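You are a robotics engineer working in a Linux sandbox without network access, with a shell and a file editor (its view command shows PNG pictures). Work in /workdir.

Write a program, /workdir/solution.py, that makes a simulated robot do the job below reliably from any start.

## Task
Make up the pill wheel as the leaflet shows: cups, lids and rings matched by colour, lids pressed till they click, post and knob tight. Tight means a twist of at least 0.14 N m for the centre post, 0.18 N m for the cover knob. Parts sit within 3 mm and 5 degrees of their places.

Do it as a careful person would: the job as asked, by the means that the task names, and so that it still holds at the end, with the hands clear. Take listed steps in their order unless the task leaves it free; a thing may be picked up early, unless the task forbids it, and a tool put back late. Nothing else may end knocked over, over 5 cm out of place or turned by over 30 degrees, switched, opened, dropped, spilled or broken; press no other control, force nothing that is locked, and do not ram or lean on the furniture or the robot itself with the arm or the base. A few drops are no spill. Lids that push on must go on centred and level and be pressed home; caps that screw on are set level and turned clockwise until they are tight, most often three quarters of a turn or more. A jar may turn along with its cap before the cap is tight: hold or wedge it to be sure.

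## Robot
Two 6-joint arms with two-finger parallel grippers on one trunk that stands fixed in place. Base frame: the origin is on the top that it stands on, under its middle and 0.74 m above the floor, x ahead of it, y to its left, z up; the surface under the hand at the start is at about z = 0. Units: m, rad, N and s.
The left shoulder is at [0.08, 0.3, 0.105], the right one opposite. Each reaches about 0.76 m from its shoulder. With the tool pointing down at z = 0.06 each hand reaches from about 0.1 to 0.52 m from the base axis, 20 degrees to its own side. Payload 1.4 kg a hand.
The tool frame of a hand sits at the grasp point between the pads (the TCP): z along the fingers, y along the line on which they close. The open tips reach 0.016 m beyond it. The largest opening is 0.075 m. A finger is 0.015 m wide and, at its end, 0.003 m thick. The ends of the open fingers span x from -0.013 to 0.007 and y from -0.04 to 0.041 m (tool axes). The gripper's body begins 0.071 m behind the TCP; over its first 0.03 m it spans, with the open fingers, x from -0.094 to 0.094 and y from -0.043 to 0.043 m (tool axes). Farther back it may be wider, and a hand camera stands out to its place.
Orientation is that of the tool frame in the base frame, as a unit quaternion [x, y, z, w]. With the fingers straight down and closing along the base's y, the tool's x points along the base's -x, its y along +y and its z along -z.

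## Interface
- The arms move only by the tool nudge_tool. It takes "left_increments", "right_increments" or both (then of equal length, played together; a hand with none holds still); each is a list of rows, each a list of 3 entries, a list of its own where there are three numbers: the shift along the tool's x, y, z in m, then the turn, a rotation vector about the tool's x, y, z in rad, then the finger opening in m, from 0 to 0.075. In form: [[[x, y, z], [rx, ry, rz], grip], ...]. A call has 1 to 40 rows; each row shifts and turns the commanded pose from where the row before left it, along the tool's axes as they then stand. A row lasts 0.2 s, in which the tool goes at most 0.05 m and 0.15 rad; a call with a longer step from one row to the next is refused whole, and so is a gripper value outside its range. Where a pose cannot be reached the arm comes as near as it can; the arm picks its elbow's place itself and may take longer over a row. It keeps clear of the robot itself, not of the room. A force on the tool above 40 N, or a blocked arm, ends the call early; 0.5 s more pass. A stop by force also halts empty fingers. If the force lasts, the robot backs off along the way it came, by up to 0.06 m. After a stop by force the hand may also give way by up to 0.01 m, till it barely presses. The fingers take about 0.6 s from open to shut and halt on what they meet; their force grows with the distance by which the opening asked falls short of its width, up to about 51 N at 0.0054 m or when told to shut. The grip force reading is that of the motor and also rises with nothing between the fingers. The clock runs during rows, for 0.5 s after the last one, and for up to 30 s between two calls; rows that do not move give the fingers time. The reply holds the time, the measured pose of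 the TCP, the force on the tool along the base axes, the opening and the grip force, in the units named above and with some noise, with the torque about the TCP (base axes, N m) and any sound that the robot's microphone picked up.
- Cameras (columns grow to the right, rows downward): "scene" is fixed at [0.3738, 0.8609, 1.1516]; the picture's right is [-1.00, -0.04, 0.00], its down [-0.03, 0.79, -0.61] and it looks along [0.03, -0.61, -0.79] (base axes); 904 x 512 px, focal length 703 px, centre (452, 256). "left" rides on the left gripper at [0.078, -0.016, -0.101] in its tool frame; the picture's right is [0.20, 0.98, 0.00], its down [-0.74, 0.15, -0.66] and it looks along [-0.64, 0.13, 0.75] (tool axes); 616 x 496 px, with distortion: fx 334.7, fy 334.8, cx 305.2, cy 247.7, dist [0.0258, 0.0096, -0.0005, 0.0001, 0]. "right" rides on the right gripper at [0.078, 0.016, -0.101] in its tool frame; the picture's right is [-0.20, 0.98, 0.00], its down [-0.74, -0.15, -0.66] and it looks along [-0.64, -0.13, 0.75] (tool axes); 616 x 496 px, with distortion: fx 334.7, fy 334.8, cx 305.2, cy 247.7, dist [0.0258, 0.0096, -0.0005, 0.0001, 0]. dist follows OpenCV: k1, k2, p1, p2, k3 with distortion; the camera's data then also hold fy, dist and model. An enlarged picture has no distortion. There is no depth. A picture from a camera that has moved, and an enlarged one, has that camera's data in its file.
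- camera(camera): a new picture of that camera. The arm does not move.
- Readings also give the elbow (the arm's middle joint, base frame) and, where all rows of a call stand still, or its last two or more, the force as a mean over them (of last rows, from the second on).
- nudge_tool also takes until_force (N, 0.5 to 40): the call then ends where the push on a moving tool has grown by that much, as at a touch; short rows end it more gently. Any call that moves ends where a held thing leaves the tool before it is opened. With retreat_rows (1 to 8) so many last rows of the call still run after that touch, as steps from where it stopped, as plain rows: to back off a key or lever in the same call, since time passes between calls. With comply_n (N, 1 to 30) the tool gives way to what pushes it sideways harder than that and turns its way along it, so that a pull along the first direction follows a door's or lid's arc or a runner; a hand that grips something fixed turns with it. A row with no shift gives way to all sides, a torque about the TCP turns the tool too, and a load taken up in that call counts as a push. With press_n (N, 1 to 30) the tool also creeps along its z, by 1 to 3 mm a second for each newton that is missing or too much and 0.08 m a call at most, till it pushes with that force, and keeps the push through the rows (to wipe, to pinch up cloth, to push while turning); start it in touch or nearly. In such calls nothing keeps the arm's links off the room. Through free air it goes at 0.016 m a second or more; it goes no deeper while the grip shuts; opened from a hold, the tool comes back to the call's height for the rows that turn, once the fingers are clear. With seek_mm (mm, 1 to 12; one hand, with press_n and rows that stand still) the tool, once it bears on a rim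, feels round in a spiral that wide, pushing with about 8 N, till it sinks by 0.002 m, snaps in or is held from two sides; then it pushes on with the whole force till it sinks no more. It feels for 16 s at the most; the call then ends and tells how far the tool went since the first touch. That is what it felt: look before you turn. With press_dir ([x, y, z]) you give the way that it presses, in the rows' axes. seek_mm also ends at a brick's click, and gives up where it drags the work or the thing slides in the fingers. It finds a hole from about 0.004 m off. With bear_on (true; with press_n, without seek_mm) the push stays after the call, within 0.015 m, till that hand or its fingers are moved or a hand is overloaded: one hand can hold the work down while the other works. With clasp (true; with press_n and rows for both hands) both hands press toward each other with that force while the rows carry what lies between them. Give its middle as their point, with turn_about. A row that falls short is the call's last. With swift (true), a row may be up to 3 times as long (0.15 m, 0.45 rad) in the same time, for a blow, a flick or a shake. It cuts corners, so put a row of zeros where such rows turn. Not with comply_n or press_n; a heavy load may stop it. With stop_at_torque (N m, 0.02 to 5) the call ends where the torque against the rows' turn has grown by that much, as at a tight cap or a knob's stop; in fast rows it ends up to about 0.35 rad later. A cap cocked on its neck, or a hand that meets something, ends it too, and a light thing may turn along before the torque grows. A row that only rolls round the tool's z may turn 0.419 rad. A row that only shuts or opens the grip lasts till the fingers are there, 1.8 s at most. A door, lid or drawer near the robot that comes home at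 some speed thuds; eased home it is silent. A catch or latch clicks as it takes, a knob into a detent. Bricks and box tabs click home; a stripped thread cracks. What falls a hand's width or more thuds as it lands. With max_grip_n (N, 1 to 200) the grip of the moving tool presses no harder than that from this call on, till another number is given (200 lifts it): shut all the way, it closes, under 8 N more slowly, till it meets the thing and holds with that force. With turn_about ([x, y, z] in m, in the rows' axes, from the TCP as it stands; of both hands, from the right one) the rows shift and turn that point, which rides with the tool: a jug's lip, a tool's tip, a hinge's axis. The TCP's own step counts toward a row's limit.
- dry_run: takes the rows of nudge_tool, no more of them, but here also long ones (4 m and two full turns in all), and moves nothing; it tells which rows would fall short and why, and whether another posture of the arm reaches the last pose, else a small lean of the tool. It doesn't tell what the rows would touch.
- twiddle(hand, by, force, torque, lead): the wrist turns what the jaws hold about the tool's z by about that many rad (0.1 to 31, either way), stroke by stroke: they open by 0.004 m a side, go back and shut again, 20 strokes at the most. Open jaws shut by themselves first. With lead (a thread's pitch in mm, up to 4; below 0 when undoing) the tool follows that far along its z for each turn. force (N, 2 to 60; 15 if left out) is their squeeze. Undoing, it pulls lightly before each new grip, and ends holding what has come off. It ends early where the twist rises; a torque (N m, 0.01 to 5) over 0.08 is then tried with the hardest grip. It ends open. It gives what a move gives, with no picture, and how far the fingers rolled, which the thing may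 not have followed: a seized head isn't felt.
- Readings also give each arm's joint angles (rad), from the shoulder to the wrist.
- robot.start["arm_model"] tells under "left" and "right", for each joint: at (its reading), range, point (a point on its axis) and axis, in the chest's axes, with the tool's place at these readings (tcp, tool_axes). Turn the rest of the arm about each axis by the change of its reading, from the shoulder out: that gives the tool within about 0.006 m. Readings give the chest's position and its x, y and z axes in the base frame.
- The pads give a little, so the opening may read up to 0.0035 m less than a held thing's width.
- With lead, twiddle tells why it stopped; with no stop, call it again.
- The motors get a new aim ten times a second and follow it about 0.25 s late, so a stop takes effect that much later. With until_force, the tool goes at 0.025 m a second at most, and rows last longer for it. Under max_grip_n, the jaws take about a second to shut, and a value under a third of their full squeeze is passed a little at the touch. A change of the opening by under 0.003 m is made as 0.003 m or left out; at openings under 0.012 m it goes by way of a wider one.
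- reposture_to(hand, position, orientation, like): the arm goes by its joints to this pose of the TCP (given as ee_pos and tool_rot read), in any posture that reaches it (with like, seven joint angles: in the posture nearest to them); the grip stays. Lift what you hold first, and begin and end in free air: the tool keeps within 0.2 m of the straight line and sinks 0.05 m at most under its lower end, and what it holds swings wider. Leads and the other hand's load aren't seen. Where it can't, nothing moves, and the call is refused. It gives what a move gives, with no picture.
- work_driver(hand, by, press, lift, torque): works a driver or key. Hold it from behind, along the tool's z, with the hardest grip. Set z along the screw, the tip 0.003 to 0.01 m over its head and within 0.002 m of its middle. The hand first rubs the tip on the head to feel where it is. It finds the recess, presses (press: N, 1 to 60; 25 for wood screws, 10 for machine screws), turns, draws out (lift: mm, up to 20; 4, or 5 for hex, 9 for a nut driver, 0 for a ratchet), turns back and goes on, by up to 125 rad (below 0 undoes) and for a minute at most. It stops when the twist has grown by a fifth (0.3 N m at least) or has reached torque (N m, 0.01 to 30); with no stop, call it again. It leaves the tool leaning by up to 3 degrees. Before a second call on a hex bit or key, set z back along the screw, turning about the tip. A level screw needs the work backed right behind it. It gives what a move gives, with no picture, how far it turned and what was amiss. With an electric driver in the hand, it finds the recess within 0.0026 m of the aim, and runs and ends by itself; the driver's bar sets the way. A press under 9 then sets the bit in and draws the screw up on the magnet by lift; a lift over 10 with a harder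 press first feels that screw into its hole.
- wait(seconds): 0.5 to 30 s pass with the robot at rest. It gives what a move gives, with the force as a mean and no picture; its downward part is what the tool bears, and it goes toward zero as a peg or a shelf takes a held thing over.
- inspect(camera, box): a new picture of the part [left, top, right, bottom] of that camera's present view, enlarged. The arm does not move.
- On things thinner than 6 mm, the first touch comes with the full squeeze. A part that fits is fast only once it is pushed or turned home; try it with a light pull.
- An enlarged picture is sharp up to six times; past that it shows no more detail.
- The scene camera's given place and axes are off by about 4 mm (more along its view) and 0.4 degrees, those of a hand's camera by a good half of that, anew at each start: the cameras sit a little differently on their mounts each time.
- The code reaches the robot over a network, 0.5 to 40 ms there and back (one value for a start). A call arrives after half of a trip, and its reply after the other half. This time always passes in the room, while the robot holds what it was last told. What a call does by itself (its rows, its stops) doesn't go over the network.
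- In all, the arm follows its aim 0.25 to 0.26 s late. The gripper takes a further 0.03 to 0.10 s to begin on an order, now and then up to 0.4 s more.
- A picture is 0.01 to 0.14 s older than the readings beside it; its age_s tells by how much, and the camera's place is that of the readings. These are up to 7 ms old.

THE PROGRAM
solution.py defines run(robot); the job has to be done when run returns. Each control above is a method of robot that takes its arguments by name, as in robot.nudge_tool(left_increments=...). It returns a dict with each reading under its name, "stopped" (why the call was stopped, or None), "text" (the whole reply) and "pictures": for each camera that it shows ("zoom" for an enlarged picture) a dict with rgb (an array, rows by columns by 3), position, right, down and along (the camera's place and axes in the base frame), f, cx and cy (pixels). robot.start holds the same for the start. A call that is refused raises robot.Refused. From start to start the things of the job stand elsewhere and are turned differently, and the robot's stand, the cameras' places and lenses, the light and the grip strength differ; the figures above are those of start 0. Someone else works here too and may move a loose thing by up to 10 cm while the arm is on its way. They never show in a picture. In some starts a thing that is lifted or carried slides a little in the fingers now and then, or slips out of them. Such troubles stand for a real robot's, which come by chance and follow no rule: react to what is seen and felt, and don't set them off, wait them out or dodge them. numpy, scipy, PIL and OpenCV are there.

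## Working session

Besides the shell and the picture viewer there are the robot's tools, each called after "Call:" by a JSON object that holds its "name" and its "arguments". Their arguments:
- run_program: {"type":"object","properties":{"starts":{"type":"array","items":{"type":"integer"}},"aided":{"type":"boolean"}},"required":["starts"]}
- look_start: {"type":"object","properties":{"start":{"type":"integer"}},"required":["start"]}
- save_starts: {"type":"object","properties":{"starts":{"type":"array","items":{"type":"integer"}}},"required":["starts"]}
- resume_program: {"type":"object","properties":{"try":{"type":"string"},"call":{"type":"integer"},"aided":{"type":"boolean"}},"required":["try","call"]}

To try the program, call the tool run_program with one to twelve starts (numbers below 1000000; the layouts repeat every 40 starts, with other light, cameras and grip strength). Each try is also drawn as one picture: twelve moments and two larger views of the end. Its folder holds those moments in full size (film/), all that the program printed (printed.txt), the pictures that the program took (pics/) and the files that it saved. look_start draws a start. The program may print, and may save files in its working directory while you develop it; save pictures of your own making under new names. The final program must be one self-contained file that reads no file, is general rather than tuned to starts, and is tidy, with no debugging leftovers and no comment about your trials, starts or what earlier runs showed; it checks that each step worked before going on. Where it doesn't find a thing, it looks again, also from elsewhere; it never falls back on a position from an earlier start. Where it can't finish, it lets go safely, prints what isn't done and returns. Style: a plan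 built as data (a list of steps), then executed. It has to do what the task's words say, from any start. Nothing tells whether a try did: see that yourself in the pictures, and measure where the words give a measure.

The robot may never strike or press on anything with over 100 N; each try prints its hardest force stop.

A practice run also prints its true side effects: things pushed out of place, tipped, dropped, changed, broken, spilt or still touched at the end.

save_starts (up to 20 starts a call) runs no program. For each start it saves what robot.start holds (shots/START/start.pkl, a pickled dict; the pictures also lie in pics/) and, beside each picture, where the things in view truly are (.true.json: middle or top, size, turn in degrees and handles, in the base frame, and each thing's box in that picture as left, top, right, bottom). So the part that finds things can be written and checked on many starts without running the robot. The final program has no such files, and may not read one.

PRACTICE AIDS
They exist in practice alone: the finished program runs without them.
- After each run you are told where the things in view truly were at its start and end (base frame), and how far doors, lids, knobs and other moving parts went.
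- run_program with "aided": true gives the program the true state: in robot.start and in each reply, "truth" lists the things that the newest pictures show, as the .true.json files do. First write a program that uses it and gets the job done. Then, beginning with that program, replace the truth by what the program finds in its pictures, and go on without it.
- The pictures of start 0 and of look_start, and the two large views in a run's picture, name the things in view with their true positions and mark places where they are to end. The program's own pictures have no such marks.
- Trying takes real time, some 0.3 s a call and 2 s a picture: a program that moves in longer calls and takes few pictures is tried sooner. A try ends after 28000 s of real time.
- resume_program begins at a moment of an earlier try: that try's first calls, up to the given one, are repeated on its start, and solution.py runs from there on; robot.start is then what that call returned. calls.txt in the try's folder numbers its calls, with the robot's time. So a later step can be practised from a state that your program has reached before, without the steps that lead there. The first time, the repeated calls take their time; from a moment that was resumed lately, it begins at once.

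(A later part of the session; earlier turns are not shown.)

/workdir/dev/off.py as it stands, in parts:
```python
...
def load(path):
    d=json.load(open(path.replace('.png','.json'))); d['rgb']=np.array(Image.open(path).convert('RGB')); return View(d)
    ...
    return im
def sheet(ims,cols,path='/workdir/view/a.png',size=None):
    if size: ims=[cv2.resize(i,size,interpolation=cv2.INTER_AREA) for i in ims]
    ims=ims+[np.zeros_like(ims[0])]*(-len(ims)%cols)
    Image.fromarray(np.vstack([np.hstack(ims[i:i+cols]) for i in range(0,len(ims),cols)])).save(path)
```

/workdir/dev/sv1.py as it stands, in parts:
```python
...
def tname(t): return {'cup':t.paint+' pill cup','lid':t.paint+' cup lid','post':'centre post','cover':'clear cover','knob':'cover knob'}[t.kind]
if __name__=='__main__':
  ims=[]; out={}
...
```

Call:
{"name": "run_program", "arguments": {"starts": [28], "aided": true}}

```text
start 28: the program ran to its end; ended at 1400 s after 955 calls; force stops 0; side effects: none; picture: runs/018_start28/film.png
truly, at the start (base frame, m): pill wheel base middle [0.334, 0.147, 0.013], turned -88.0 degrees; red pill cup middle [0.378, 0.312, 0.014], turned -95.0 degrees; orange pill cup middle [0.298, 0.359, 0.014], turned -29.0 degrees; yellow pill cup middle [0.329, 0.439, 0.014], turned -161.0 degrees; green pill cup middle [0.254, 0.597, 0.014], turned -166.0 degrees; blue pill cup middle [0.193, 0.238, 0.014], turned -172.0 degrees; purple pill cup middle [0.433, 0.381, 0.014], turned -87.0 degrees; pink pill cup middle [0.418, 0.468, 0.014], turned 128.0 degrees; clear cover middle [0.571, 0.278, 0.029], turned 166.0 degrees; red cup lid middle [0.361, -0.186, 0.006], turned -77.0 degrees; orange cup lid middle [0.406, -0.116, 0.006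], turned 7.0 degrees; yellow cup lid middle [0.282, -0.012, 0.006], turned -110.0 degrees; green cup lid middle [0.404, -0.326, 0.006], turned -55.0 degrees; purple cup lid middle [0.203, -0.008, 0.006], turned -63.0 degrees; pink cup lid middle [0.299, -0.081, 0.006], turned -71.0 degrees; centre post middle [0.483, -0.053, 0.034], turned 18.0 degrees
truly, at the end (base frame, m): pill wheel base middle [0.332, 0.141, 0.013], turned -93.0 degrees; red pill cup middle [0.274, 0.143, 0.028], turned -113.0 degrees; orange pill cup middle [0.298, 0.187, 0.028], turned -78.0 degrees; yellow pill cup middle [0.348, 0.196, 0.028], turned 150.0 degrees; green pill cup middle [0.385, 0.163, 0.028], turned 116.0 degrees; blue pill cup middle [0.382, 0.114, 0.028], turned 168.0 degrees; purple pill cup middle [0.342, 0.084, 0.028], turned -137.0 degrees; pink pill cup middle [0.294, 0.097, 0.028], turned 66.0 degrees; clear cover middle [0.332, 0.14, 0.045], turned 75.0 degrees; red cup lid middle [0.274, 0.143, 0.042], turned -16.0 degrees; orange cup lid middle [0.298, 0.187, 0.042], turned 89.0 degrees; yellow cup lid middle [0.348, 0.196, 0.042], turned -79.0 degrees; green cup lid middle [0.385, 0.163, 0.042], turned 56.0 degrees; blue cup lid middle [0.382, 0.114, 0.042], turned 70.0 degrees; purple cup lid middle [0.342, 0.084, 0.042], turned -43.0 degrees; pink cup lid middle [0.294, 0.097, 0.042], turned -21.0 degrees
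84  942.5s]  set_down right P[0. 0. 0.]t0
[ 690  954.6s]  take left green lid (5.2360 0.0000 0.0000)
[ 700  977.2s]    -> green lid: off [ -8.21  -4.55 -15.37] tilt 0/0 open 0.0352 seen [-0.33 -0.26 -0.75]
[ 700  977.2s]  set_on green lid
[ 709  987.2s]    -> rest [-0.09 -0.1   1.28]
[ 713  990.5s]    -> height 2.2 truth [0.037, 0.048] 0
   height green lid 0.002214895721042158
[ 713  990.5s] press_home green lid
[ 719  999.5s]     heard: snap
[ 720 1000.6s] place cover
[ 721 1000.6s]  take left cover (0.0000 0.7000 0.0000)
[ 730 1010.3s]    -> cover: off [ 0.81 -4.04 -5.27] tilt 0/2 open 0.0324 seen [ 8.01  0.01 -3.17]
[ 730 1010.3s]  set_down left P[0. 0. 0.]t0
[ 732 1013.3s]     -> hold bad
[ 738 1021.0s]  take left cover (5.2360 0.0000 0.0000)
[ 745 1028.6s]    -> cover: off [-10.06  -5.91 -22.94] tilt 0/1 open 0.0324 seen False
[ 745 1028.6s]  set_on cover
[ 747 1030.1s]     -> track failed
[ 747 1030.1s]   refind_wheel left
put the cover on: the wheel is not where it was
[ 751 1030.1s] recover
[ 753 1032.8s]  set_down left P[0. 0. 0.]t0
[ 760 1042.5s]  find_all None
[ 760 1042.5s]   search [ 0.32  0.13 -0.  ]
[ 777 1059.8s]    -> missing []
[ 777 1059.8s] place cover
[ 778 1059.8s]  take left cover (1.0472 0.0000 0.0000)
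[ 785 1069.5s]    -> cover: off [-12.15  -5.78 -19.57] tilt 0/0 open 0.0324 seen False
[ 785 1069.5s]  set_on cover
[ 798 1084.4s]    -> rest [-0.06  0.14  8.36]
[ 802 1087.0s]    -> height 0.7 truth [0.016, 0.073] 0
   height cover 0.0006917488937530046
[ 802 1087.0s] place knob
[ 803 1087.0s]  take right knob (5.5851 0.0000 0.0000)
[ 815 1110.2s]    -> knob: off [-7.69 -5.11 -0.71] tilt 0/0 open 0.0292 seen [-2.02  0.05  2.74]
[ 815 1110.2s]  set_down right P[0. 0. 0.]t0
[ 821 1119.6s]  take left knob (5.4105 0.0000 0.0000)
[ 835 1146.4s]    -> knob: off [-157.87   68.6    -0.32] tilt 0/0 open 0.0292 seen [-0.66 -0.08 -1.2 ]
[ 835 1146.4s]  set_on knob
[ 849 1160.2s]    -> rest [-0.4  -0.27  4.18]
[ 853 1162.6s]    -> height 5.3 truth [0.0, 0.018] 0
   height knob 0.005309272336107992
[ 853 1162.6s] screw_tight knob
[ 941 1382.4s]    stopped: stopped in row 3 (left hand): the torque grew by the amount asked; the commanded pose is now the measured one
[ 949 1391.0s]    stopped: stopped in row 3 (left hand): the torque grew by the amount asked; the commanded pose is now the measured one
[ 954 1394.3s]    -> height -0.4 truth [0.0, 0.018] 0
   height knob -0.00042569011014834124
The pill wheel is made up.
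cpu 64 calls 955 time 1400.0
```

View /workdir/runs/018_start28/film.png

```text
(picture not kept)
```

```bash
cd /workdir && head -c 14000 runs/018_start28/printed.txt | grep -v "^   height"; ls runs/018_start28 | head -40
```

```text
[   0    0.0s] look_round None
[  25   10.3s]   -> wheel (array([326.93, 139.46,  -1.14]), -178) ([0.334, 0.147, 0.013], -178.0) leaflet (array([570. , -87.5,   0. ]), 178)
       post: off [-8.99 -5.84 -0.1 ] tilt 0/0
       red cup: off [ -8.91 -10.38   0.05] tilt 0/0
       orange cup: off [ -8.21 -10.29  -0.16] tilt 0/0
       yellow cup: off [ -8.92 -11.35  -0.05] tilt 0/0
       green cup: off [ -7.82 -12.84  -0.95] tilt 0/0
       blue cup: off [-6.58 -8.28 -0.61] tilt 0/0
       purple cup: off [-10.45 -10.96  -0.14] tilt 0/0
       pink cup: off [ -9.74 -12.53  -0.04] tilt 0/0
       red lid: off [-7.69 -5.44 -0.51] tilt 0/0
       orange lid: off [-8.28 -6.26 -0.39] tilt 0/0
       yellow lid: off [-7.62 -6.99 -0.43] tilt 0/0
       green lid: None truth [0.404, -0.326, 0.006]
       blue lid: None truth None
       purple lid: off [-6.42 -7.01 -0.53] tilt 0/0
       pink lid: off [-7.44 -6.53 -0.41] tilt 0/0
       cover: off [-10.64  -9.94  -0.76] tilt 0/0
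       knob: [ 472.57 -112.96   -0.  ] truth None
[  29   10.3s] calibrate left [ 0.33  0.14 -0.  ]
[  32   19.8s]    -> scatter 0.09 8
[  34   21.9s]    -> scatter 0.12 8
[  36   24.1s]    -> scatter 0.13 8
[  38   26.6s]    -> scatter 0.12 9
[  40   31.0s]    -> scatter 0.12 9
[  42   35.3s]    -> scatter 0.21 7
[  44   38.1s]    -> scatter 0.20 10
[  46   40.3s]    -> scatter 0.21 9
[  48   42.7s]    -> scatter 0.25 9
[  50   46.6s]    -> scatter 0.25 9
[  50   46.6s]   -> [  0.08   3.09 -12.22  -8.09  14.77  -7.35 -12.67  -8.02  -3.23   6.97  -2.5    3.57   4.88  -0.1   -6.98  -0.53] [1.53 1.54 2.23]
[  53   46.6s] calibrate right [ 0.28 -0.05  0.01]
[  57   62.9s]    -> scatter 0.18 5
[  59   65.1s]    -> scatter 0.24 4
[  61   67.2s]    -> scatter 0.28 4
[  63   69.6s]    -> scatter 0.36 4
[  65   73.8s]    -> scatter 0.34 11
[  67   78.2s]    -> scatter 0.36 3
[  69   80.7s]    -> scatter 0.40 3
[  71   82.9s]    -> scatter 0.46 10
[  73   85.1s]    -> scatter 0.43 11
[  75   88.9s]    -> scatter 0.42 11
[  75   88.9s]   -> [  0.26  11.33  -4.91 -20.13  13.27 -25.3  -11.55 -12.16   3.24 -13.55   2.41   5.82  13.51   3.09  -1.96  -1.52] [-0.75  1.07  3.42]
[  75   88.9s] find_all None
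[  75   88.9s]  search [0.35 0.15 0.  ]
[ 126  143.1s]   -> missing []
[ 126  143.1s] place post
[ 128  143.1s]  examine_post
[ 130  147.2s]    -> post: off [-7.43 -5.35 -0.26] tilt 0/0 -177.85506221703983 18.0
[ 130  147.2s]  take right post (4.8869 0.0000 0.0000)
[ 141  171.3s]    -> post: off [ -8.38  -5.26 -20.84] tilt 0/0 open 0.0248 seen [-1.79  0.07  1.98]
[ 141  171.3s]  set_down right P[0. 0. 0.]t0
[ 147  181.9s]  examine_post
[ 150  197.2s]    -> post: off [-8.03 -6.36 -0.08] tilt 0/0 90.39808310259805 139.0
[ 150  197.2s]  take left post (4.7124 0.0000 0.0000)
[ 158  205.3s]    -> post: off [ -8.95  -5.72 -18.43] tilt 0/1 open 0.0252 seen False
[ 158  205.3s]  set_on post
[ 168  215.2s]    -> rest [-0.51 -0.04  4.6 ]
[ 172  218.5s]    -> height 4.4 truth [0.019, 0.087] 0
[ 172  218.5s] screw_tight post
[ 227  364.4s]    stopped: stopped in row 21 (left hand): the torque grew by the amount asked; the commanded pose is now the measured one
[ 235  376.2s]    stopped: stopped in row 3 (left hand): the torque grew by the amount asked; the commanded pose is now the measured one
[ 240  379.6s]    -> height -0.7 truth [0.014, 0.082] 0
[ 240  379.6s] place blue cup
[ 241  379.6s]  take left blue cup (6.1087 0.0000 0.0000)
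[ 250  391.9s]    -> blue cup: off [ -8.85  -6.55 -18.33] tilt 0/0 open 0.0336 seen [ 0.03 -0.28  0.07]
[ 250  391.9s]  set_on blue cup
[ 260  402.9s]    -> rest [0.05 0.83 0.31]
[ 264  405.3s]    -> height -0.3 truth [0.014, 0.042] 0
[ 264  405.3s] place orange cup
[ 265  405.3s]  take left orange cup (0.1745 0.0000 0.0000)
[ 273  416.0s]    -> orange cup: off [ -8.58  -5.66 -17.17] tilt 0/0 open 0.034 seen [ 0.6  -0.07  0.18]
[ 273  416.0s]  set_on orange cup
[ 283  425.7s]    -> rest [0.08 0.39 0.15]
[ 287  428.6s]    -> height -0.8 truth [0.014, 0.042] 0
[ 287  428.6s] place yellow cup
[ 288  428.6s]  take left yellow cup (0.5236 0.0000 0.0000)
[ 295  438.0s]    -> yellow cup: off [-10.39  -5.87 -14.73] tilt 0/0 open 0.0336 seen [ 0.23 -0.05 -0.44]
[ 295  438.0s]  set_on yellow cup
[ 303  446.4s]    -> rest [ 0.35 -0.02 -0.77]
[ 307  449.0s]    -> height 0.1 truth [0.014, 0.042] 0
[ 307  449.0s] place red cup
[ 308  449.0s]  take left red cup (0.0000 0.0000 0.0000)
[ 316  458.4s]    -> red cup: off [ -7.85  -6.19 -15.28] tilt 0/0 open 0.034 seen [-0.12 -0.11  0.36]
[ 316  458.4s]  set_on red cup
[ 323  466.5s]    -> rest [-0.25  0.44  1.03]
[ 327  468.9s]    -> height 0.4 truth [0.014, 0.042] 0
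[ 327  468.9s] place green cup
[ 328  468.9s]  take left green cup (1.0472 0.0000 0.0000)
[ 336  481.7s]    -> green cup: off [ -9.44  -5.08 -11.64] tilt 0/0 open 0.0334 seen [ 1.55 -0.14 -3.48]
[ 336  481.7s]  set_on green cup
[ 348  495.5s]    -> rest [ 0.24 -0.62 -1.6 ]
[ 352  497.9s]    -> height -0.5 truth [0.014, 0.042] 0
[ 352  497.9s] place purple cup
[ 353  497.9s]  take left purple cup (0.1745 0.0000 0.0000)
[ 360  507.3s]    -> purple cup: off [ -9.04  -4.34 -15.08] tilt 0/0 open 0.034 seen [ 0.29 -0.1  -0.56]
[ 360  507.3s]  set_on purple cup
[ 371  519.8s]    -> rest [-0.02  0.05  0.11]
[ 375  522.6s]    -> height -0.5 truth [0.014, 0.042] 0
[ 375  522.6s] place pink cup
[ 377  522.6s]  take left pink cup (0.3491 0.0000 0.0000)
[ 387  536.6s]    -> pink cup: off [-10.25  -4.73 -16.43] tilt 0/0 open 0.0336 seen [ 0.61  0.01 -0.82]
[ 387  536.6s]  set_on pink cup
[ 390  542.4s]     -> hold bad
put the pink cup in: the pink cup has slid in the fingers
[ 390  542.4s] recover
[ 392  544.7s]  set_down left P[0. 0. 0.]t0
[ 401  559.9s] place pink cup
[ 402  559.9s]  take left pink cup (0.3491 0.0000 0.0000)
[ 411  569.0s]    -> pink cup: off [ -8.73  -4.59 -12.38] tilt 0/1 open 0.0336 seen [ 0.4  -0.03 -1.43]
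[ 411  569.0s]  set_on pink cup
[ 422  582.3s]    -> rest [ 0.22 -0.61 -0.3 ]
[ 426  584.7s]    -> height 1.2 truth [0.014, 0.042] 0
[ 426  584.7s] place purple lid
[ 427  584.7s]  take left purple lid (5.2360 0.0000 0.0000)
[ 435  594.0s]    -> purple lid: off [ -9.13  -7.2  -14.4 ] tilt 0/0 open 0.0352 seen [ 0.12 -0.26 -0.06]
[ 435  594.0s]  set_on purple lid
[ 444  602.9s]    -> rest [0.34 0.16 2.84]
[ 448  605.7s]    -> height 2.2 truth [0.037, 0.048] 0
[ 448  605.7s] press_home purple lid
[ 452  612.7s]     heard: snap
[ 453  613.8s] place yellow lid
[ 454  613.8s]  take left yellow lid (5.4105 0.0000 0.0000)
[ 461  621.8s]    -> yellow lid: off [ -8.61  -7.25 -13.74] tilt 0/0 open 0.0352 seen [ 0.03 -0.22 -0.04]
[ 461  621.8s]  set_on yellow lid
[ 471  632.8s]    -> rest [ 0.31 -0.07  2.36]
[ 475  636.1s]    -> height 1.8 truth [0.037, 0.048] 0
[ 475  636.1s] press_home yellow lid
[ 480  643.8s]     heard: snap
[ 481  644.9s] place pink lid
[ 482  644.9s]  take left pink lid (4.7124 0.0000 0.0000)
[ 492  658.4s]    -> pink lid: off [ -8.69  -5.4  -18.16] tilt 0/0 open 0.035 seen [-0.75 -0.2  -0.5 ]
[ 492  658.4s]  set_on pink lid
[ 505  671.1s]    -> rest [-0.64 -0.12  2.46]
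[ 509  673.7s]    -> height 2.6 truth [0.037, 0.048] 0
[ 509  673.7s] press_home pink lid
[ 514  681.4s]     heard: snap
[ 515  682.5s] place orange lid
[ 516  682.5s]  take right orange lid (0.5236 0.0000 0.0000)
[ 528  705.9s]    -> orange lid: off [ -8.62  -7.8  -16.92] tilt 0/0 open 0.0352 seen [-0.13  0.14  0.45]
[ 528  705.9s]  set_down right P[0. 0. 0.]t0
[ 534  714.7s]  take left orange lid (5.4105 0.0000 0.0000)
[ 546  739.4s]    -> orange lid: off [ -9.04  -4.19 -14.65] tilt 0/0 open 0.0348 seen [-0.27 -0.14  0.22]
[ 546  739.4s]  set_on orange lid
[ 554  749.2s]    -> rest [-0.39  0.62  1.92]
[ 558  752.3s]    -> height 1.7 truth [0.037, 0.048] 0
[ 558  752.3s] press_home orange lid
[ 566  763.5s]     heard: snap
[ 567  764.6s] place red lid
[ 568  764.6s]  take right red lid (0.3491 0.0000 0.0000)
[ 577  782.0s]    -> red lid: off [ -7.19  -6.72 -16.95] tilt 0/0 open 0.0352 seen [1.16 0.21 0.63]
[ 577  782.0s]  set_down right P[0. 0. 0.]t0
[ 584  794.0s]  take left red lid (5.2360 0.0000 0.0000)
[ 597  819.7s]    -> red lid: off [ -8.62  -6.22 -13.46] tilt 0/0 open 0.0352 seen [ 0.04 -0.24 -0.02]
[ 597  819.7s]  set_on red lid
[ 605  828.1s]    -> rest [-0.19 -0.66  1.27]
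[ 609  831.4s]    -> height 2.3 truth [0.037, 0.048] 0
[ 609  831.4s] press_home red lid
[ 617  842.2s]     heard: snap
[ 618  843.3s] place blue lid
[ 619  843.3s]  take right blue lid (0.0000 0.0000 0.0000)
[ 631  862.4s]    -> blue lid: off [ -6.28  -8.46 -16.36] tilt 0/0 open 0.0352 seen [0.51 0.11 0.28]
[ 631  862.4s]  set_down right P[0. 0. 0.]t0
[ 637  871.8s]  take left blue lid (5.2360 0.0000 0.0000)
[ 648  895.2s]    -> blue lid: off [ -8.93  -5.6  -16.38] tilt 0/0 open 0.0352 seen [ 0.67 -0.27 -0.82]
[ 648  895.2s]  set_on blue lid
[ 659  906.5s]    -> rest [-0.89  0.29  1.27]
[ 663  909.8s]    -> height 1.2 truth [0.037, 0.048] 0
[ 663  909.8s] press_home blue lid
[ 671  921.0s]     heard: snap
[ 672  922.1s] place green lid
[ 673  922.1s]  take right green lid (6.1087 0.0000 0.0000)
[ 684  942.5s]    -> green lid: off [ -7.93  -7.74 -14.69] tilt 0/0 open 0.035 seen [0.09 0.07 0.89]
[ 684  942.5s]  set_down right P[0. 0. 0.]t0
[ 690  954.6s]  take left green lid (5.2360 0.0000 0.0000)
[ 700  977.2s]    -> green lid: off [ -8.21  -4.55 -15.37] tilt 0/0 open 0.0352 seen [-0.33 -0.26 -0.75]
[ 700  977.2s]  set_on green lid
[ 709  987.2s]    -> rest [-0.09 -0.1   1.28]
[ 713  990.5s]    -> height 2.2 truth [0.037, 0.048] 0
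[ 713  990.5s] press_home green lid
[ 719  999.5s]     heard: snap
[ 720 1000.6s] place cover
[ 721 1000.6s]  take left cover (0.0000 0.7000 0.0000)
[ 730 1010.3s]    -> cover: off [ 0.81 -4.04 -5.27] tilt 0/2 open 0.0324 seen [ 8.01  0.01 -3.17]
[ 730 1010.3s]  set_down left P[0. 0. 0.]t0
[ 732 1013.3s]     -> hold bad
[ 738 1021.0s]  take left cover (5.2360 0.0000 0.0000)
[ 745 1028.6s]    -> cover: off [-10.06  -5.91 -22.94] tilt 0/1 open 0.0324 seen False
[ 745 1028.6s]  set_on cover
[ 747 1030.1s]     -> track failed
[ 747 1030.1s]   refind_wheel left
put the cover on: the wheel is not where it was
[ 751 1030.1s] recover
[ 753 1032.8s]  set_down left P[0. 0. 0.]t0
[ 760 1042.5s]  find_all None
[ 760 1042.5s]   search [ 0.32  0.13 -0.  ]
[ 777 1059.8s]    -> missing []
[ 777 1059.8s] place cover
[ 778 1059.8s]  take left cover (1.0472 0.0000 0.0000)
[ 785 1069.5s]    -> cover: off [-12.15  -5.78 -19.57] tilt 0/0 open 0.0324 seen False
[ 785 1069.5s]  set_on cover
[ 798 1084.4s]    -> rest [-0.06  0.14  8.36]
[ 802 1087.0s]    -> height 0.7 truth [0.016, 0.073] 0
[ 802 1087.0s] place knob
[ 803 1087.0s]  take right knob (5.5851 0.0000 0.0000)
[ 815 1110.2s]    -> knob: off [-7.69 -5.11 -0.71] tilt 0/0 open 0.0292 seen [-2.02  0.05  2.74]
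[ 815 1110.2s]  set_down right P[0. 0. 0.]t0
[ 821 1119.6s]  take left knob (5.4105 0.0000 0.0000)
[ 835 1146.4s]    -> knob: off [-157.87   68.6    -0.32] tilt 0/0 open 0.0292 seen [-0.66 -0.08 -1.2 ]
[ 835 1146.4s]  set_on knob
[ 849 1160.2s]    -> rest [-0.4  -0.27  4.18]
[ 853 1162.6s]    -> height 5.3 truth [0.0, 0.018] 0
[ 853 1162.6s] screw_tight knob
[ 941 1382.4s]    stopped: stopped in row 3 (left hand): the torque grew by the amount asked; the commanded pose is now the measured one
[ 949 1391.0s]    stopped: stopped in row 3 (left hand): the torque grew by the amount asked; the commanded pose is now the measured one
[ 954 1394.3s]    -> height -0.4 truth [0.0, 0.018] 0
The pill wheel is made up.
cpu 64 calls 955 time 1400.0
calls.txt
ck_blue_cup.txt
ck_blue_lid.txt
ck_cover.txt
ck_green_cup.txt
ck_green_lid.txt
ck_knob.txt
ck_orange_cup.txt
ck_orange_lid.txt
ck_pink_cup.txt
ck_pink_lid.txt
ck_post.txt
ck_purple_cup.txt
ck_purple_lid.txt
ck_red_cup.txt
ck_red_lid.txt
ck_yellow_cup.txt
ck_yellow_lid.txt
film
film.png
pics
printed.txt
solution.py
```

```bash
cd /workdir && ls runs/018_start28/pics | grep png | wc -l; ls runs/018_start28/pics | grep png | sed -n '175,215p' | tr '\n' ' '; sed -n '718,805p' runs/018_start28/calls.txt | cut -c1-110 | grep -n -E "camera|inspect" | head -50; ls -la --time-style=full-iso runs/018_start28 | head -8
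```

```text
310
450_left.png 451_zoom.png 454_left.png 462_left.png 463_zoom.png 464_scene.png 466_zoom.png 471_zoom.png 474_left.png 475_zoom.png 478_left.png 484_left.png 485_zoom.png 487_left.png 491_scene.png 493_zoom.png 497_zoom.png 500_left.png 501_zoom.png 505_left.png 511_left.png 512_zoom.png 514_left.png 519_scene.png 521_zoom.png 528_zoom.png 531_left.png 532_zoom.png 536_left.png 545_left.png 546_zoom.png 548_left.png 554_scene.png 557_zoom.png 565_zoom.png 568_zoom.png 577_zoom.png 584_zoom.png 587_left.png 588_zoom.png 591_left.png 4:721 1000.6 s camera
6:723 1003.6 s inspect
12:729 1009.2 s inspect
15:732 1013.3 s inspect
23:740 1023.5 s inspect
27:744 1027.5 s inspect
30:747 1030.1 s camera
31:748 1030.2 s camera
32:749 1030.3 s inspect
33:750 1030.4 s camera
34:751 1030.5 s inspect
38:755 1035.2 s inspect
44:761 1042.5 s camera
45:762 1042.7 s inspect
47:764 1049.0 s camera
48:765 1049.1 s inspect
50:767 1053.8 s camera
51:768 1053.9 s inspect
52:769 1054.2 s inspect
54:771 1056.2 s camera
55:772 1056.3 s inspect
56:773 1056.6 s inspect
58:775 1059.8 s camera
59:776 1059.9 s inspect
60:777 1060.2 s inspect
61:778 1060.3 s camera
63:780 1064.4 s inspect
67:784 1068.4 s inspect
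70:787 1074.8 s camera
71:788 1074.9 s inspect
74:791 1076.8 s camera
84:801 1087.0 s camera
85:802 1087.2 s inspect
86:803 1087.2 s camera
total 1944
drwxr-xr-x  4 agent agent    4096 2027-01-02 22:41:32.827624737 +0000 .
drwxr-xr-x 25 agent agent    4096 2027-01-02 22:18:13.355565710 +0000 ..
-rw-r--r--  1 agent agent   20936 1970-01-01 00:00:00.000000000 +0000 calls.txt
-rw-r--r--  1 agent agent    8945 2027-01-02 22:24:00.703489208 +0000 ck_blue_cup.txt
-rw-r--r--  1 agent agent    7093 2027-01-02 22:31:18.503123426 +0000 ck_blue_lid.txt
-rw-r--r--  1 agent agent    6855 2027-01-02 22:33:54.862457063 +0000 ck_cover.txt
-rw-r--r--  1 agent agent    8316 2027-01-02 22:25:30.009968435 +0000 ck_green_cup.txt
```

```bash
cd /workdir && cat > dev/sh.py <<'E'
import sys,glob,os,numpy as np,cv2
from PIL import Image
def pics(run):
    d=glob.glob(f'/workdir/runs/{run}*')[0]
    calls=[int(l.split()[0]) for l in open(d+'/calls.txt') if l.split() and l.split()[-1] in('camera','inspect')]
    files=[f for f in sorted(glob.glob(d+'/pics/*.png'),key=lambda f:int(os.path.basename(f).split('_')[0])) if not os.path.basename(f).startswith('000')]
    if len(calls)!=len(files): print('count mismatch',len(calls),len(files))
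    return dict(zip(calls[::-1],files[::-1]))
if __name__=='__main__':
    P=pics(sys.argv[1]); cols=int(sys.argv[2]); ims=[]; want=[]
    for a in sys.argv[3:]:
        lo,_,hi=a.partition('-'); want+=[n for n in sorted(P) if int(lo)<=n<=int(hi or lo)]
    for n in want:
        im=np.array(Image.open(P[n]).convert('RGB')); k=616/im.shape[1]; im=cv2.resize(im,None,fx=k,fy=k,interpolation=cv2.INTER_AREA)[:496]
        im=np.vstack([im,np.zeros((496-len(im),616,3),np.uint8)]); cv2.putText(im,str(n),(8,28),0,0.9,(255,0,0),2); ims.append(im)
    ims+=[ims[0]*0]*(-len(ims)%cols)
    S=np.vstack([np.hstack(ims[i:i+cols]) for i in range(0,len(ims),cols)])
    if S.shape[1]>1500: k=1500/S.shape[1]; S=cv2.resize(S,None,fx=k,fy=k,interpolation=cv2.INTER_AREA)
    Image.fromarray(S).save('/workdir/view/a.png')
E
head -5 runs/018_start28/calls.txt; python dev/sh.py 018 4 723 729 732 740 744 747 748 780 784 787 788 791
```

```text
1 0.1 s camera
2 5.2 s nudge_tool
3 5.2 s camera
4 10.3 s nudge_tool
5 10.3 s camera
```

View /workdir/view/a.png

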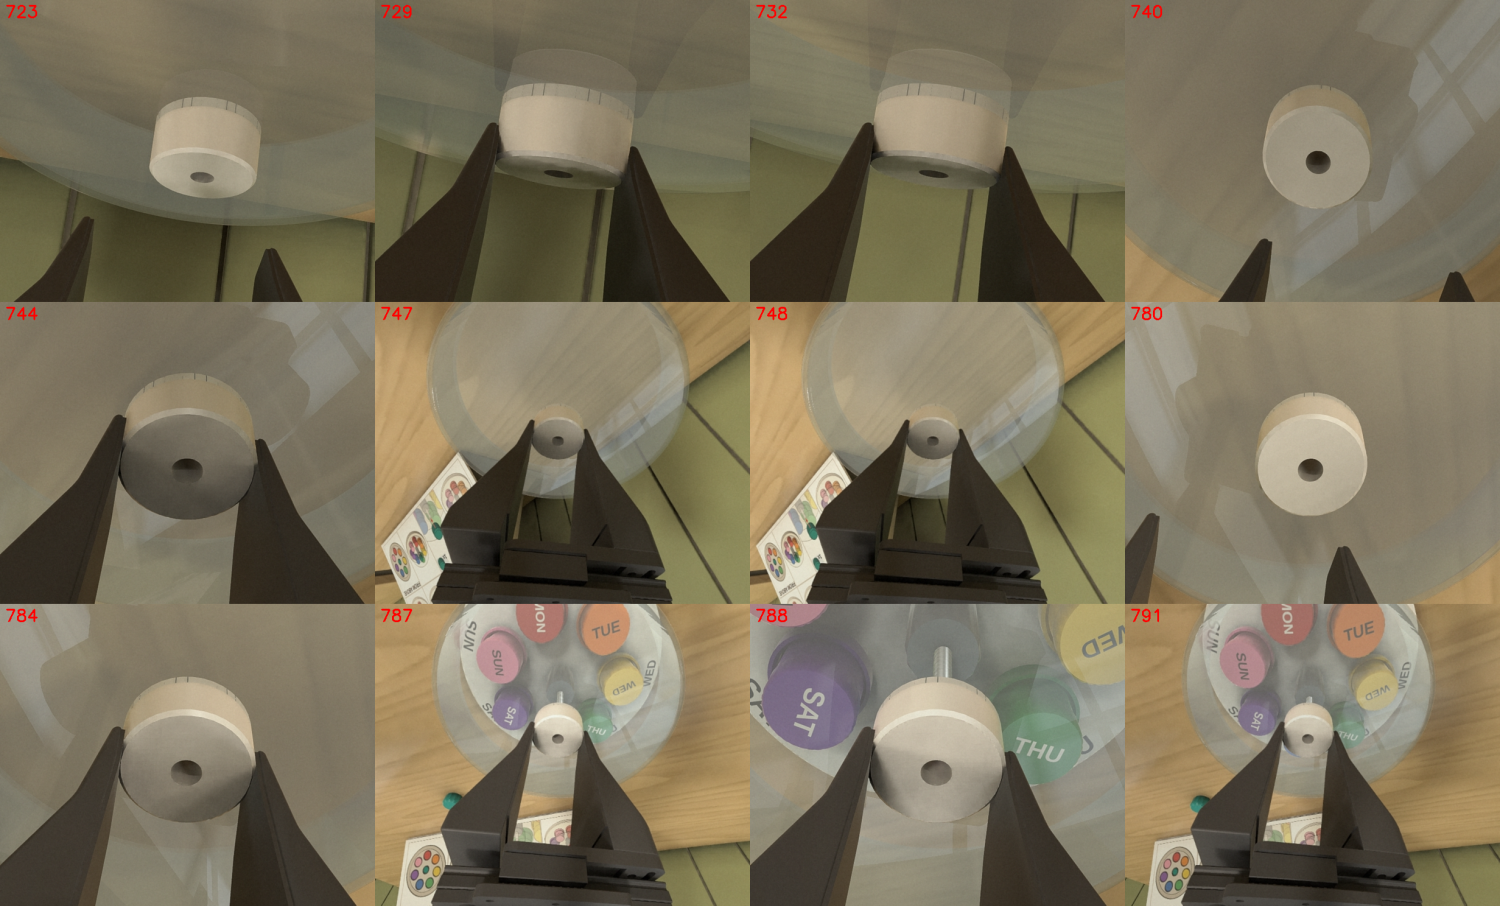

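```bash
cd /workdir && python - <<'E'
import sys,json; sys.path.insert(0,'dev')
from sh import pics
P=pics('018')
for n in (723,729,732,740,744,747,755,780,784,787,791):
    d=json.load(open(P[n].replace('.png','.json'))); print(n,P[n].split('/')[-1],d['position'],d['along'],d.get('age_s'))
E
sed -n '736,760p' runs/018_start28/calls.txt; python - <<'E'
st=eval(open('/workdir/runs/018_start28/ck_green_lid.txt').read()); print(st['wheel'],st['n'])
E
```

```text
723 766_zoom.png [0.5215, 0.2399, 0.1276] [0.9715, 0.1214, -0.2034] 0.039
729 772_zoom.png [0.5358, 0.2441, 0.0886] [0.9773, 0.1219, -0.1735] 0.041
732 775_zoom.png [0.3534, 0.3109, 0.1165] [0.9787, 0.1274, -0.161] 0.044
740 783_zoom.png [0.4448, 0.3891, 0.2078] [0.4895, -0.5072, -0.7094] 0.022
744 787_zoom.png [0.4392, 0.3884, 0.161] [0.427, -0.5035, -0.7512] 0.025
747 790_left.png [0.4866, 0.3869, 0.2161] [0.627, -0.5088, -0.5898] 0.033
755 798_zoom.png [0.437, 0.3869, 0.1847] [0.4276, -0.5026, -0.7514] 0.055
780 823_zoom.png [0.4724, 0.2504, 0.205] [0.2524, 0.6146, -0.7474] 0.052
784 827_zoom.png [0.4649, 0.2518, 0.1685] [0.1949, 0.6056, -0.7715] 0.045
787 830_left.png [0.2616, 0.1685, 0.2343] [0.5954, -0.2108, -0.7753] 0.036
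791 834_left.png [0.2594, 0.1699, 0.219] [0.6118, -0.2203, -0.7598] 0.038
736 1018.4 s nudge_tool
737 1019.7 s nudge_tool
738 1021.0 s nudge_tool
739 1023.5 s nudge_tool
740 1023.5 s inspect
741 1024.9 s nudge_tool
742 1025.8 s nudge_tool
743 1027.5 s nudge_tool
744 1027.5 s inspect
745 1028.6 s nudge_tool
746 1030.1 s nudge_tool
747 1030.1 s camera
748 1030.2 s camera
749 1030.3 s inspect
750 1030.4 s camera
751 1030.5 s inspect
752 1031.9 s nudge_tool
753 1032.8 s nudge_tool
754 1035.2 s nudge_tool
755 1035.2 s inspect
756 1036.1 s nudge_tool
757 1038.2 s nudge_tool
758 1040.3 s nudge_tool
759 1041.6 s nudge_tool
760 1042.5 s nudge_tool
([[-0.9981066941904299, -0.06143004969408761, 0.0030620265893824576], [0.06142718014010733, -0.9981110438068963, -0.0010226293277867126], [0.003119062725717699, -0.0008326015188395927, 0.9999947890976347]], [0.32336976327932204, 0.1343167733010261, -0.0004178209948128911]) 713
```

```bash
cd /workdir && cat > solution.py <<'E'
def run(robot):
    print(robot.start['text']); print(robot.start['stopped'])
E
```

```text
(no output)
```

Call:
{"name": "resume_program", "arguments": {"try": "018_start28", "call": 746, "aided": true}}

```text
start 28: the program ran to its end; ended at 1030 s after 0 calls; force stops 0; side effects: pills cover is still touched; picture: runs/019_start28/film.png
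truly, at the start (base frame, m): pill wheel base middle [0.334, 0.147, 0.013], turned -88.0 degrees; red pill cup middle [0.378, 0.312, 0.014], turned -95.0 degrees; orange pill cup middle [0.298, 0.359, 0.014], turned -29.0 degrees; yellow pill cup middle [0.329, 0.439, 0.014], turned -161.0 degrees; green pill cup middle [0.254, 0.597, 0.014], turned -166.0 degrees; blue pill cup middle [0.193, 0.238, 0.014], turned -172.0 degrees; purple pill cup middle [0.433, 0.381, 0.014], turned -87.0 degrees; pink pill cup middle [0.418, 0.468, 0.014], turned 128.0 degrees; clear cover middle [0.571, 0.278, 0.029], turned 166.0 degrees; red cup lid middle [0.361, -0.186, 0.006], turned -77.0 degrees; orange cup lid middle [0.406, -0.116, 0.006], turned 7.0 degrees; yellow cup lid middle [0.282, -0.012, 0.006], turned -110.0 degrees; green cup lid middle [0.404, -0.326, 0.006], turned -55.0 degrees; purple cup lid middle [0.203, -0.008, 0.006], turned -63.0 degrees; pink cup lid middle [0.299, -0.081, 0.006], turned -71.0 degrees; centre post middle [0.483, -0.053, 0.034], turned 18.0 degrees
truly, at the end (base frame, m): pill wheel base middle [0.332, 0.142, 0.013], turned -94.0 degrees; red pill cup middle [0.275, 0.145, 0.028], turned -114.0 degrees; orange pill cup middle [0.299, 0.19, 0.028], turned -79.0 degrees; yellow pill cup middle [0.349, 0.197, 0.028], turned 149.0 degrees; green pill cup middle [0.386, 0.164, 0.028], turned 115.0 degrees; blue pill cup middle [0.382, 0.114, 0.028], turned 167.0 degrees; purple pill cup middle [0.342, 0.085, 0.028], turned -137.0 degrees; pink pill cup middle [0.294, 0.099, 0.028], turned 65.0 degrees; clear cover middle [0.577, 0.324, 0.114], turned 165.0 degrees; red cup lid middle [0.275, 0.145, 0.042], turned -17.0 degrees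; orange cup lid middle [0.299, 0.19, 0.042], turned 88.0 degrees; yellow cup lid middle [0.349, 0.197, 0.042], turned -80.0 degrees; green cup lid middle [0.386, 0.164, 0.042], turned 55.0 degrees; blue cup lid middle [0.382, 0.114, 0.042], turned 69.0 degrees; purple cup lid middle [0.342, 0.085, 0.042], turned -43.0 degrees; pink cup lid middle [0.294, 0.099, 0.042], turned -22.0 degrees
time_s: 1030.1
left_ee_pos: [0.565, 0.3241, 0.1355]
left_tool_rot: [0.494, 0.858, 0.057, 0.127]
left_contact_force: [-2.7, 0.4, -1.2]
left_ft_torque: [0.01, -0.02, 0.01]
left_opening: 0.0324
left_grip_force: 31.1
left_joint angles: [0.019, 0.977, 0.0, 0.333, 1.553, 1.55, -1.021]
left_elbow: [0.2988, 0.295, 0.2528]
left hand out of reach, approached as far as the arm can: row 4 (row 4: joint 4 at its end (1 is at the shoulder); short by 0.009 m and 0.017 rad)
right_ee_pos: [0.0791, -0.4413, 0.1472]
right_tool_rot: [0.671, 0.741, 0.004, -0.008]
right_contact_force: [0.6, -0.7, 1.1]
right_ft_torque: [-0.02, -0.02, -0.08]
right_opening: 0.05
right_grip_force: 0.1
right_joint angles: [-1.44, -0.307, 0.0, 1.998, 1.468, 1.576, 0.031]
right_elbow: [0.0518, -0.2411, 0.3569]
left joints allow a turn about the tool's z of: [0.873, 0.0]
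chest position: [-0.0001, -0.0002, 0.105]
chest axes: [[1.0, 0.0, 0.0], [0.0, 1.0, 0.0], [0.0, 0.0, 1.0]]
None
```

```bash
cd /workdir && python - <<'E'
import json,pickle,numpy as np
from collections import Counter
for n in range(40):
    T={}
    for c in ('left','right','scene'):
        for t in json.load(open(f'shots/{n}/pics/000_{c}.true.json'))['things']: T[t['name']]=t
    want=[f'{c} pill cup' for c in "red orange yellow green blue purple pink".split()]+[f'{c} cup lid' for c in "red orange yellow green blue purple pink".split()]+['centre post','clear cover','cover knob','pill wheel base']
    p=T.get('centre post')
    print(n,'missing',[w for w in want if w not in T],'post',p and (p['centre'],p['yaw'],p['tilt']),'others',[k for k in T if k not in want][:3])
s=pickle.load(open('shots/0/start.pkl','rb')); print([(np.round(j['at'],3),j['range']) for j in s['arm_model']['left']['joints']] if 'joints' in s['arm_model']['left'] else s['arm_model']['left'])
E
```

```text
0 missing ['purple cup lid', 'cover knob'] post ([0.436, -0.104, 0.013], 63.0, 90) others []
1 missing ['blue pill cup', 'pink cup lid'] post ([0.437, 0.017, 0.013], 0.0, 90) others []
2 missing ['centre post', 'cover knob'] post None others []
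3 missing ['orange pill cup', 'cover knob'] post ([0.248, -0.121, 0.013], -48.0, 90) others []
4 missing ['green pill cup', 'pink pill cup'] post ([0.44, -0.065, 0.013], 172.0, 90) others []
5 missing ['centre post', 'cover knob'] post None others []
6 missing ['orange pill cup', 'cover knob'] post ([0.477, -0.014, 0.013], 8.0, 90) others []
7 missing ['centre post', 'cover knob'] post None others []
8 missing ['centre post', 'cover knob'] post None others []
9 missing ['centre post', 'cover knob'] post None others []
10 missing ['purple pill cup', 'cover knob'] post ([0.443, 0.248, 0.013], -41.0, 90) others []
11 missing ['blue pill cup', 'red cup lid', 'yellow cup lid'] post ([0.375, -0.123, 0.013], 179.0, 90) others ['leaflet']
12 missing ['orange pill cup', 'cover knob'] post ([0.492, -0.068, 0.013], -102.0, 90) others []
13 missing ['centre post', 'cover knob'] post None others []
14 missing ['centre post', 'cover knob'] post None others []
15 missing ['centre post', 'cover knob'] post None others []
16 missing ['centre post', 'cover knob'] post None others []
17 missing ['centre post', 'cover knob'] post None others []
18 missing ['purple cup lid', 'pink cup lid'] post ([0.455, 0.084, 0.013], 66.0, 90) others []
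19 missing ['centre post', 'cover knob'] post None others []
20 missing ['yellow cup lid', 'cover knob'] post ([0.313, -0.068, 0.013], 160.0, 90) others []
21 missing ['green pill cup', 'cover knob'] post ([0.448, -0.048, 0.013], 176.0, 90) others []
22 missing ['centre post', 'cover knob'] post None others []
23 missing ['centre post', 'cover knob'] post None others []
24 missing ['centre post', 'cover knob'] post None others []
25 missing ['centre post', 'cover knob'] post None others []
26 missing ['blue pill cup', 'cover knob'] post ([0.481, 0.034, 0.013], -107.0, 90) others []
27 missing ['orange cup lid', 'centre post'] post None others []
28 missing ['blue cup lid', 'cover knob'] post ([0.483, -0.053, 0.034], 18.0, 0) others []
29 missing ['centre post', 'cover knob'] post None others []
30 missing ['red pill cup', 'blue pill cup'] post ([0.456, 0.204, 0.013], 126.0, 90) others []
31 missing ['centre post', 'cover knob'] post None others []
32 missing ['red cup lid', 'cover knob'] post ([0.403, 0.292, 0.034], -2.0, 0) others []
33 missing ['centre post', 'cover knob'] post None others []
34 missing ['centre post', 'cover knob'] post None others []
35 missing ['orange pill cup', 'cover knob'] post ([0.454, 0.163, 0.013], -77.0, 90) others []
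36 missing ['centre post', 'cover knob'] post None others []
37 missing ['centre post', 'cover knob'] post None others []
38 missing ['yellow cup lid', 'centre post'] post None others []
39 missing ['centre post', 'cover knob'] post None others []
{'at': [0.00681, 0.45012, 0.0, 1.27845, 1.42873, 1.56382, 0.00838], 'range': [[-2.58309, 3.01942], [-1.53589, 2.05949], [0.0, 0.0], [0.03491, 3.05433], [-1.53589, 1.53589], [0.03491, 3.10669], [-2.05949, 2.05949]], 'point': [[0.06, 0.3, -0.0409], [0.08, 0.2998, 0.0], [0.08, 0.2998, 0.0], [0.1949, 0.299, 0.2377], [0.4462, 0.2973, 0.2585], [0.4846, 0.2971, 0.1839], [0.4445, 0.2971, 0.1492]], 'axis': [[0.0, 0.0, -1.0], [0.0069, 1.0, 0.0], [0.0, 0.0, 0.0], [0.0069, 1.0, 0.0], [0.0069, 1.0, 0.0], [0.9999, -0.0069, -0.0158], [0.0159, 0.0069, 0.9999]], 'slides': [False, False, False, False, False, False, False], 'tcp': [0.3984, 0.2961, 0.0189], 'tool_axes': [[-0.9999, -0.0015, 0.0159], [-0.0016, 1.0, -0.0069], [-0.0159, -0.0069, -0.9999]]}
```

```bash
cd /workdir && python dev/sh.py 018 4 375-412
```

```text
(no output)
```

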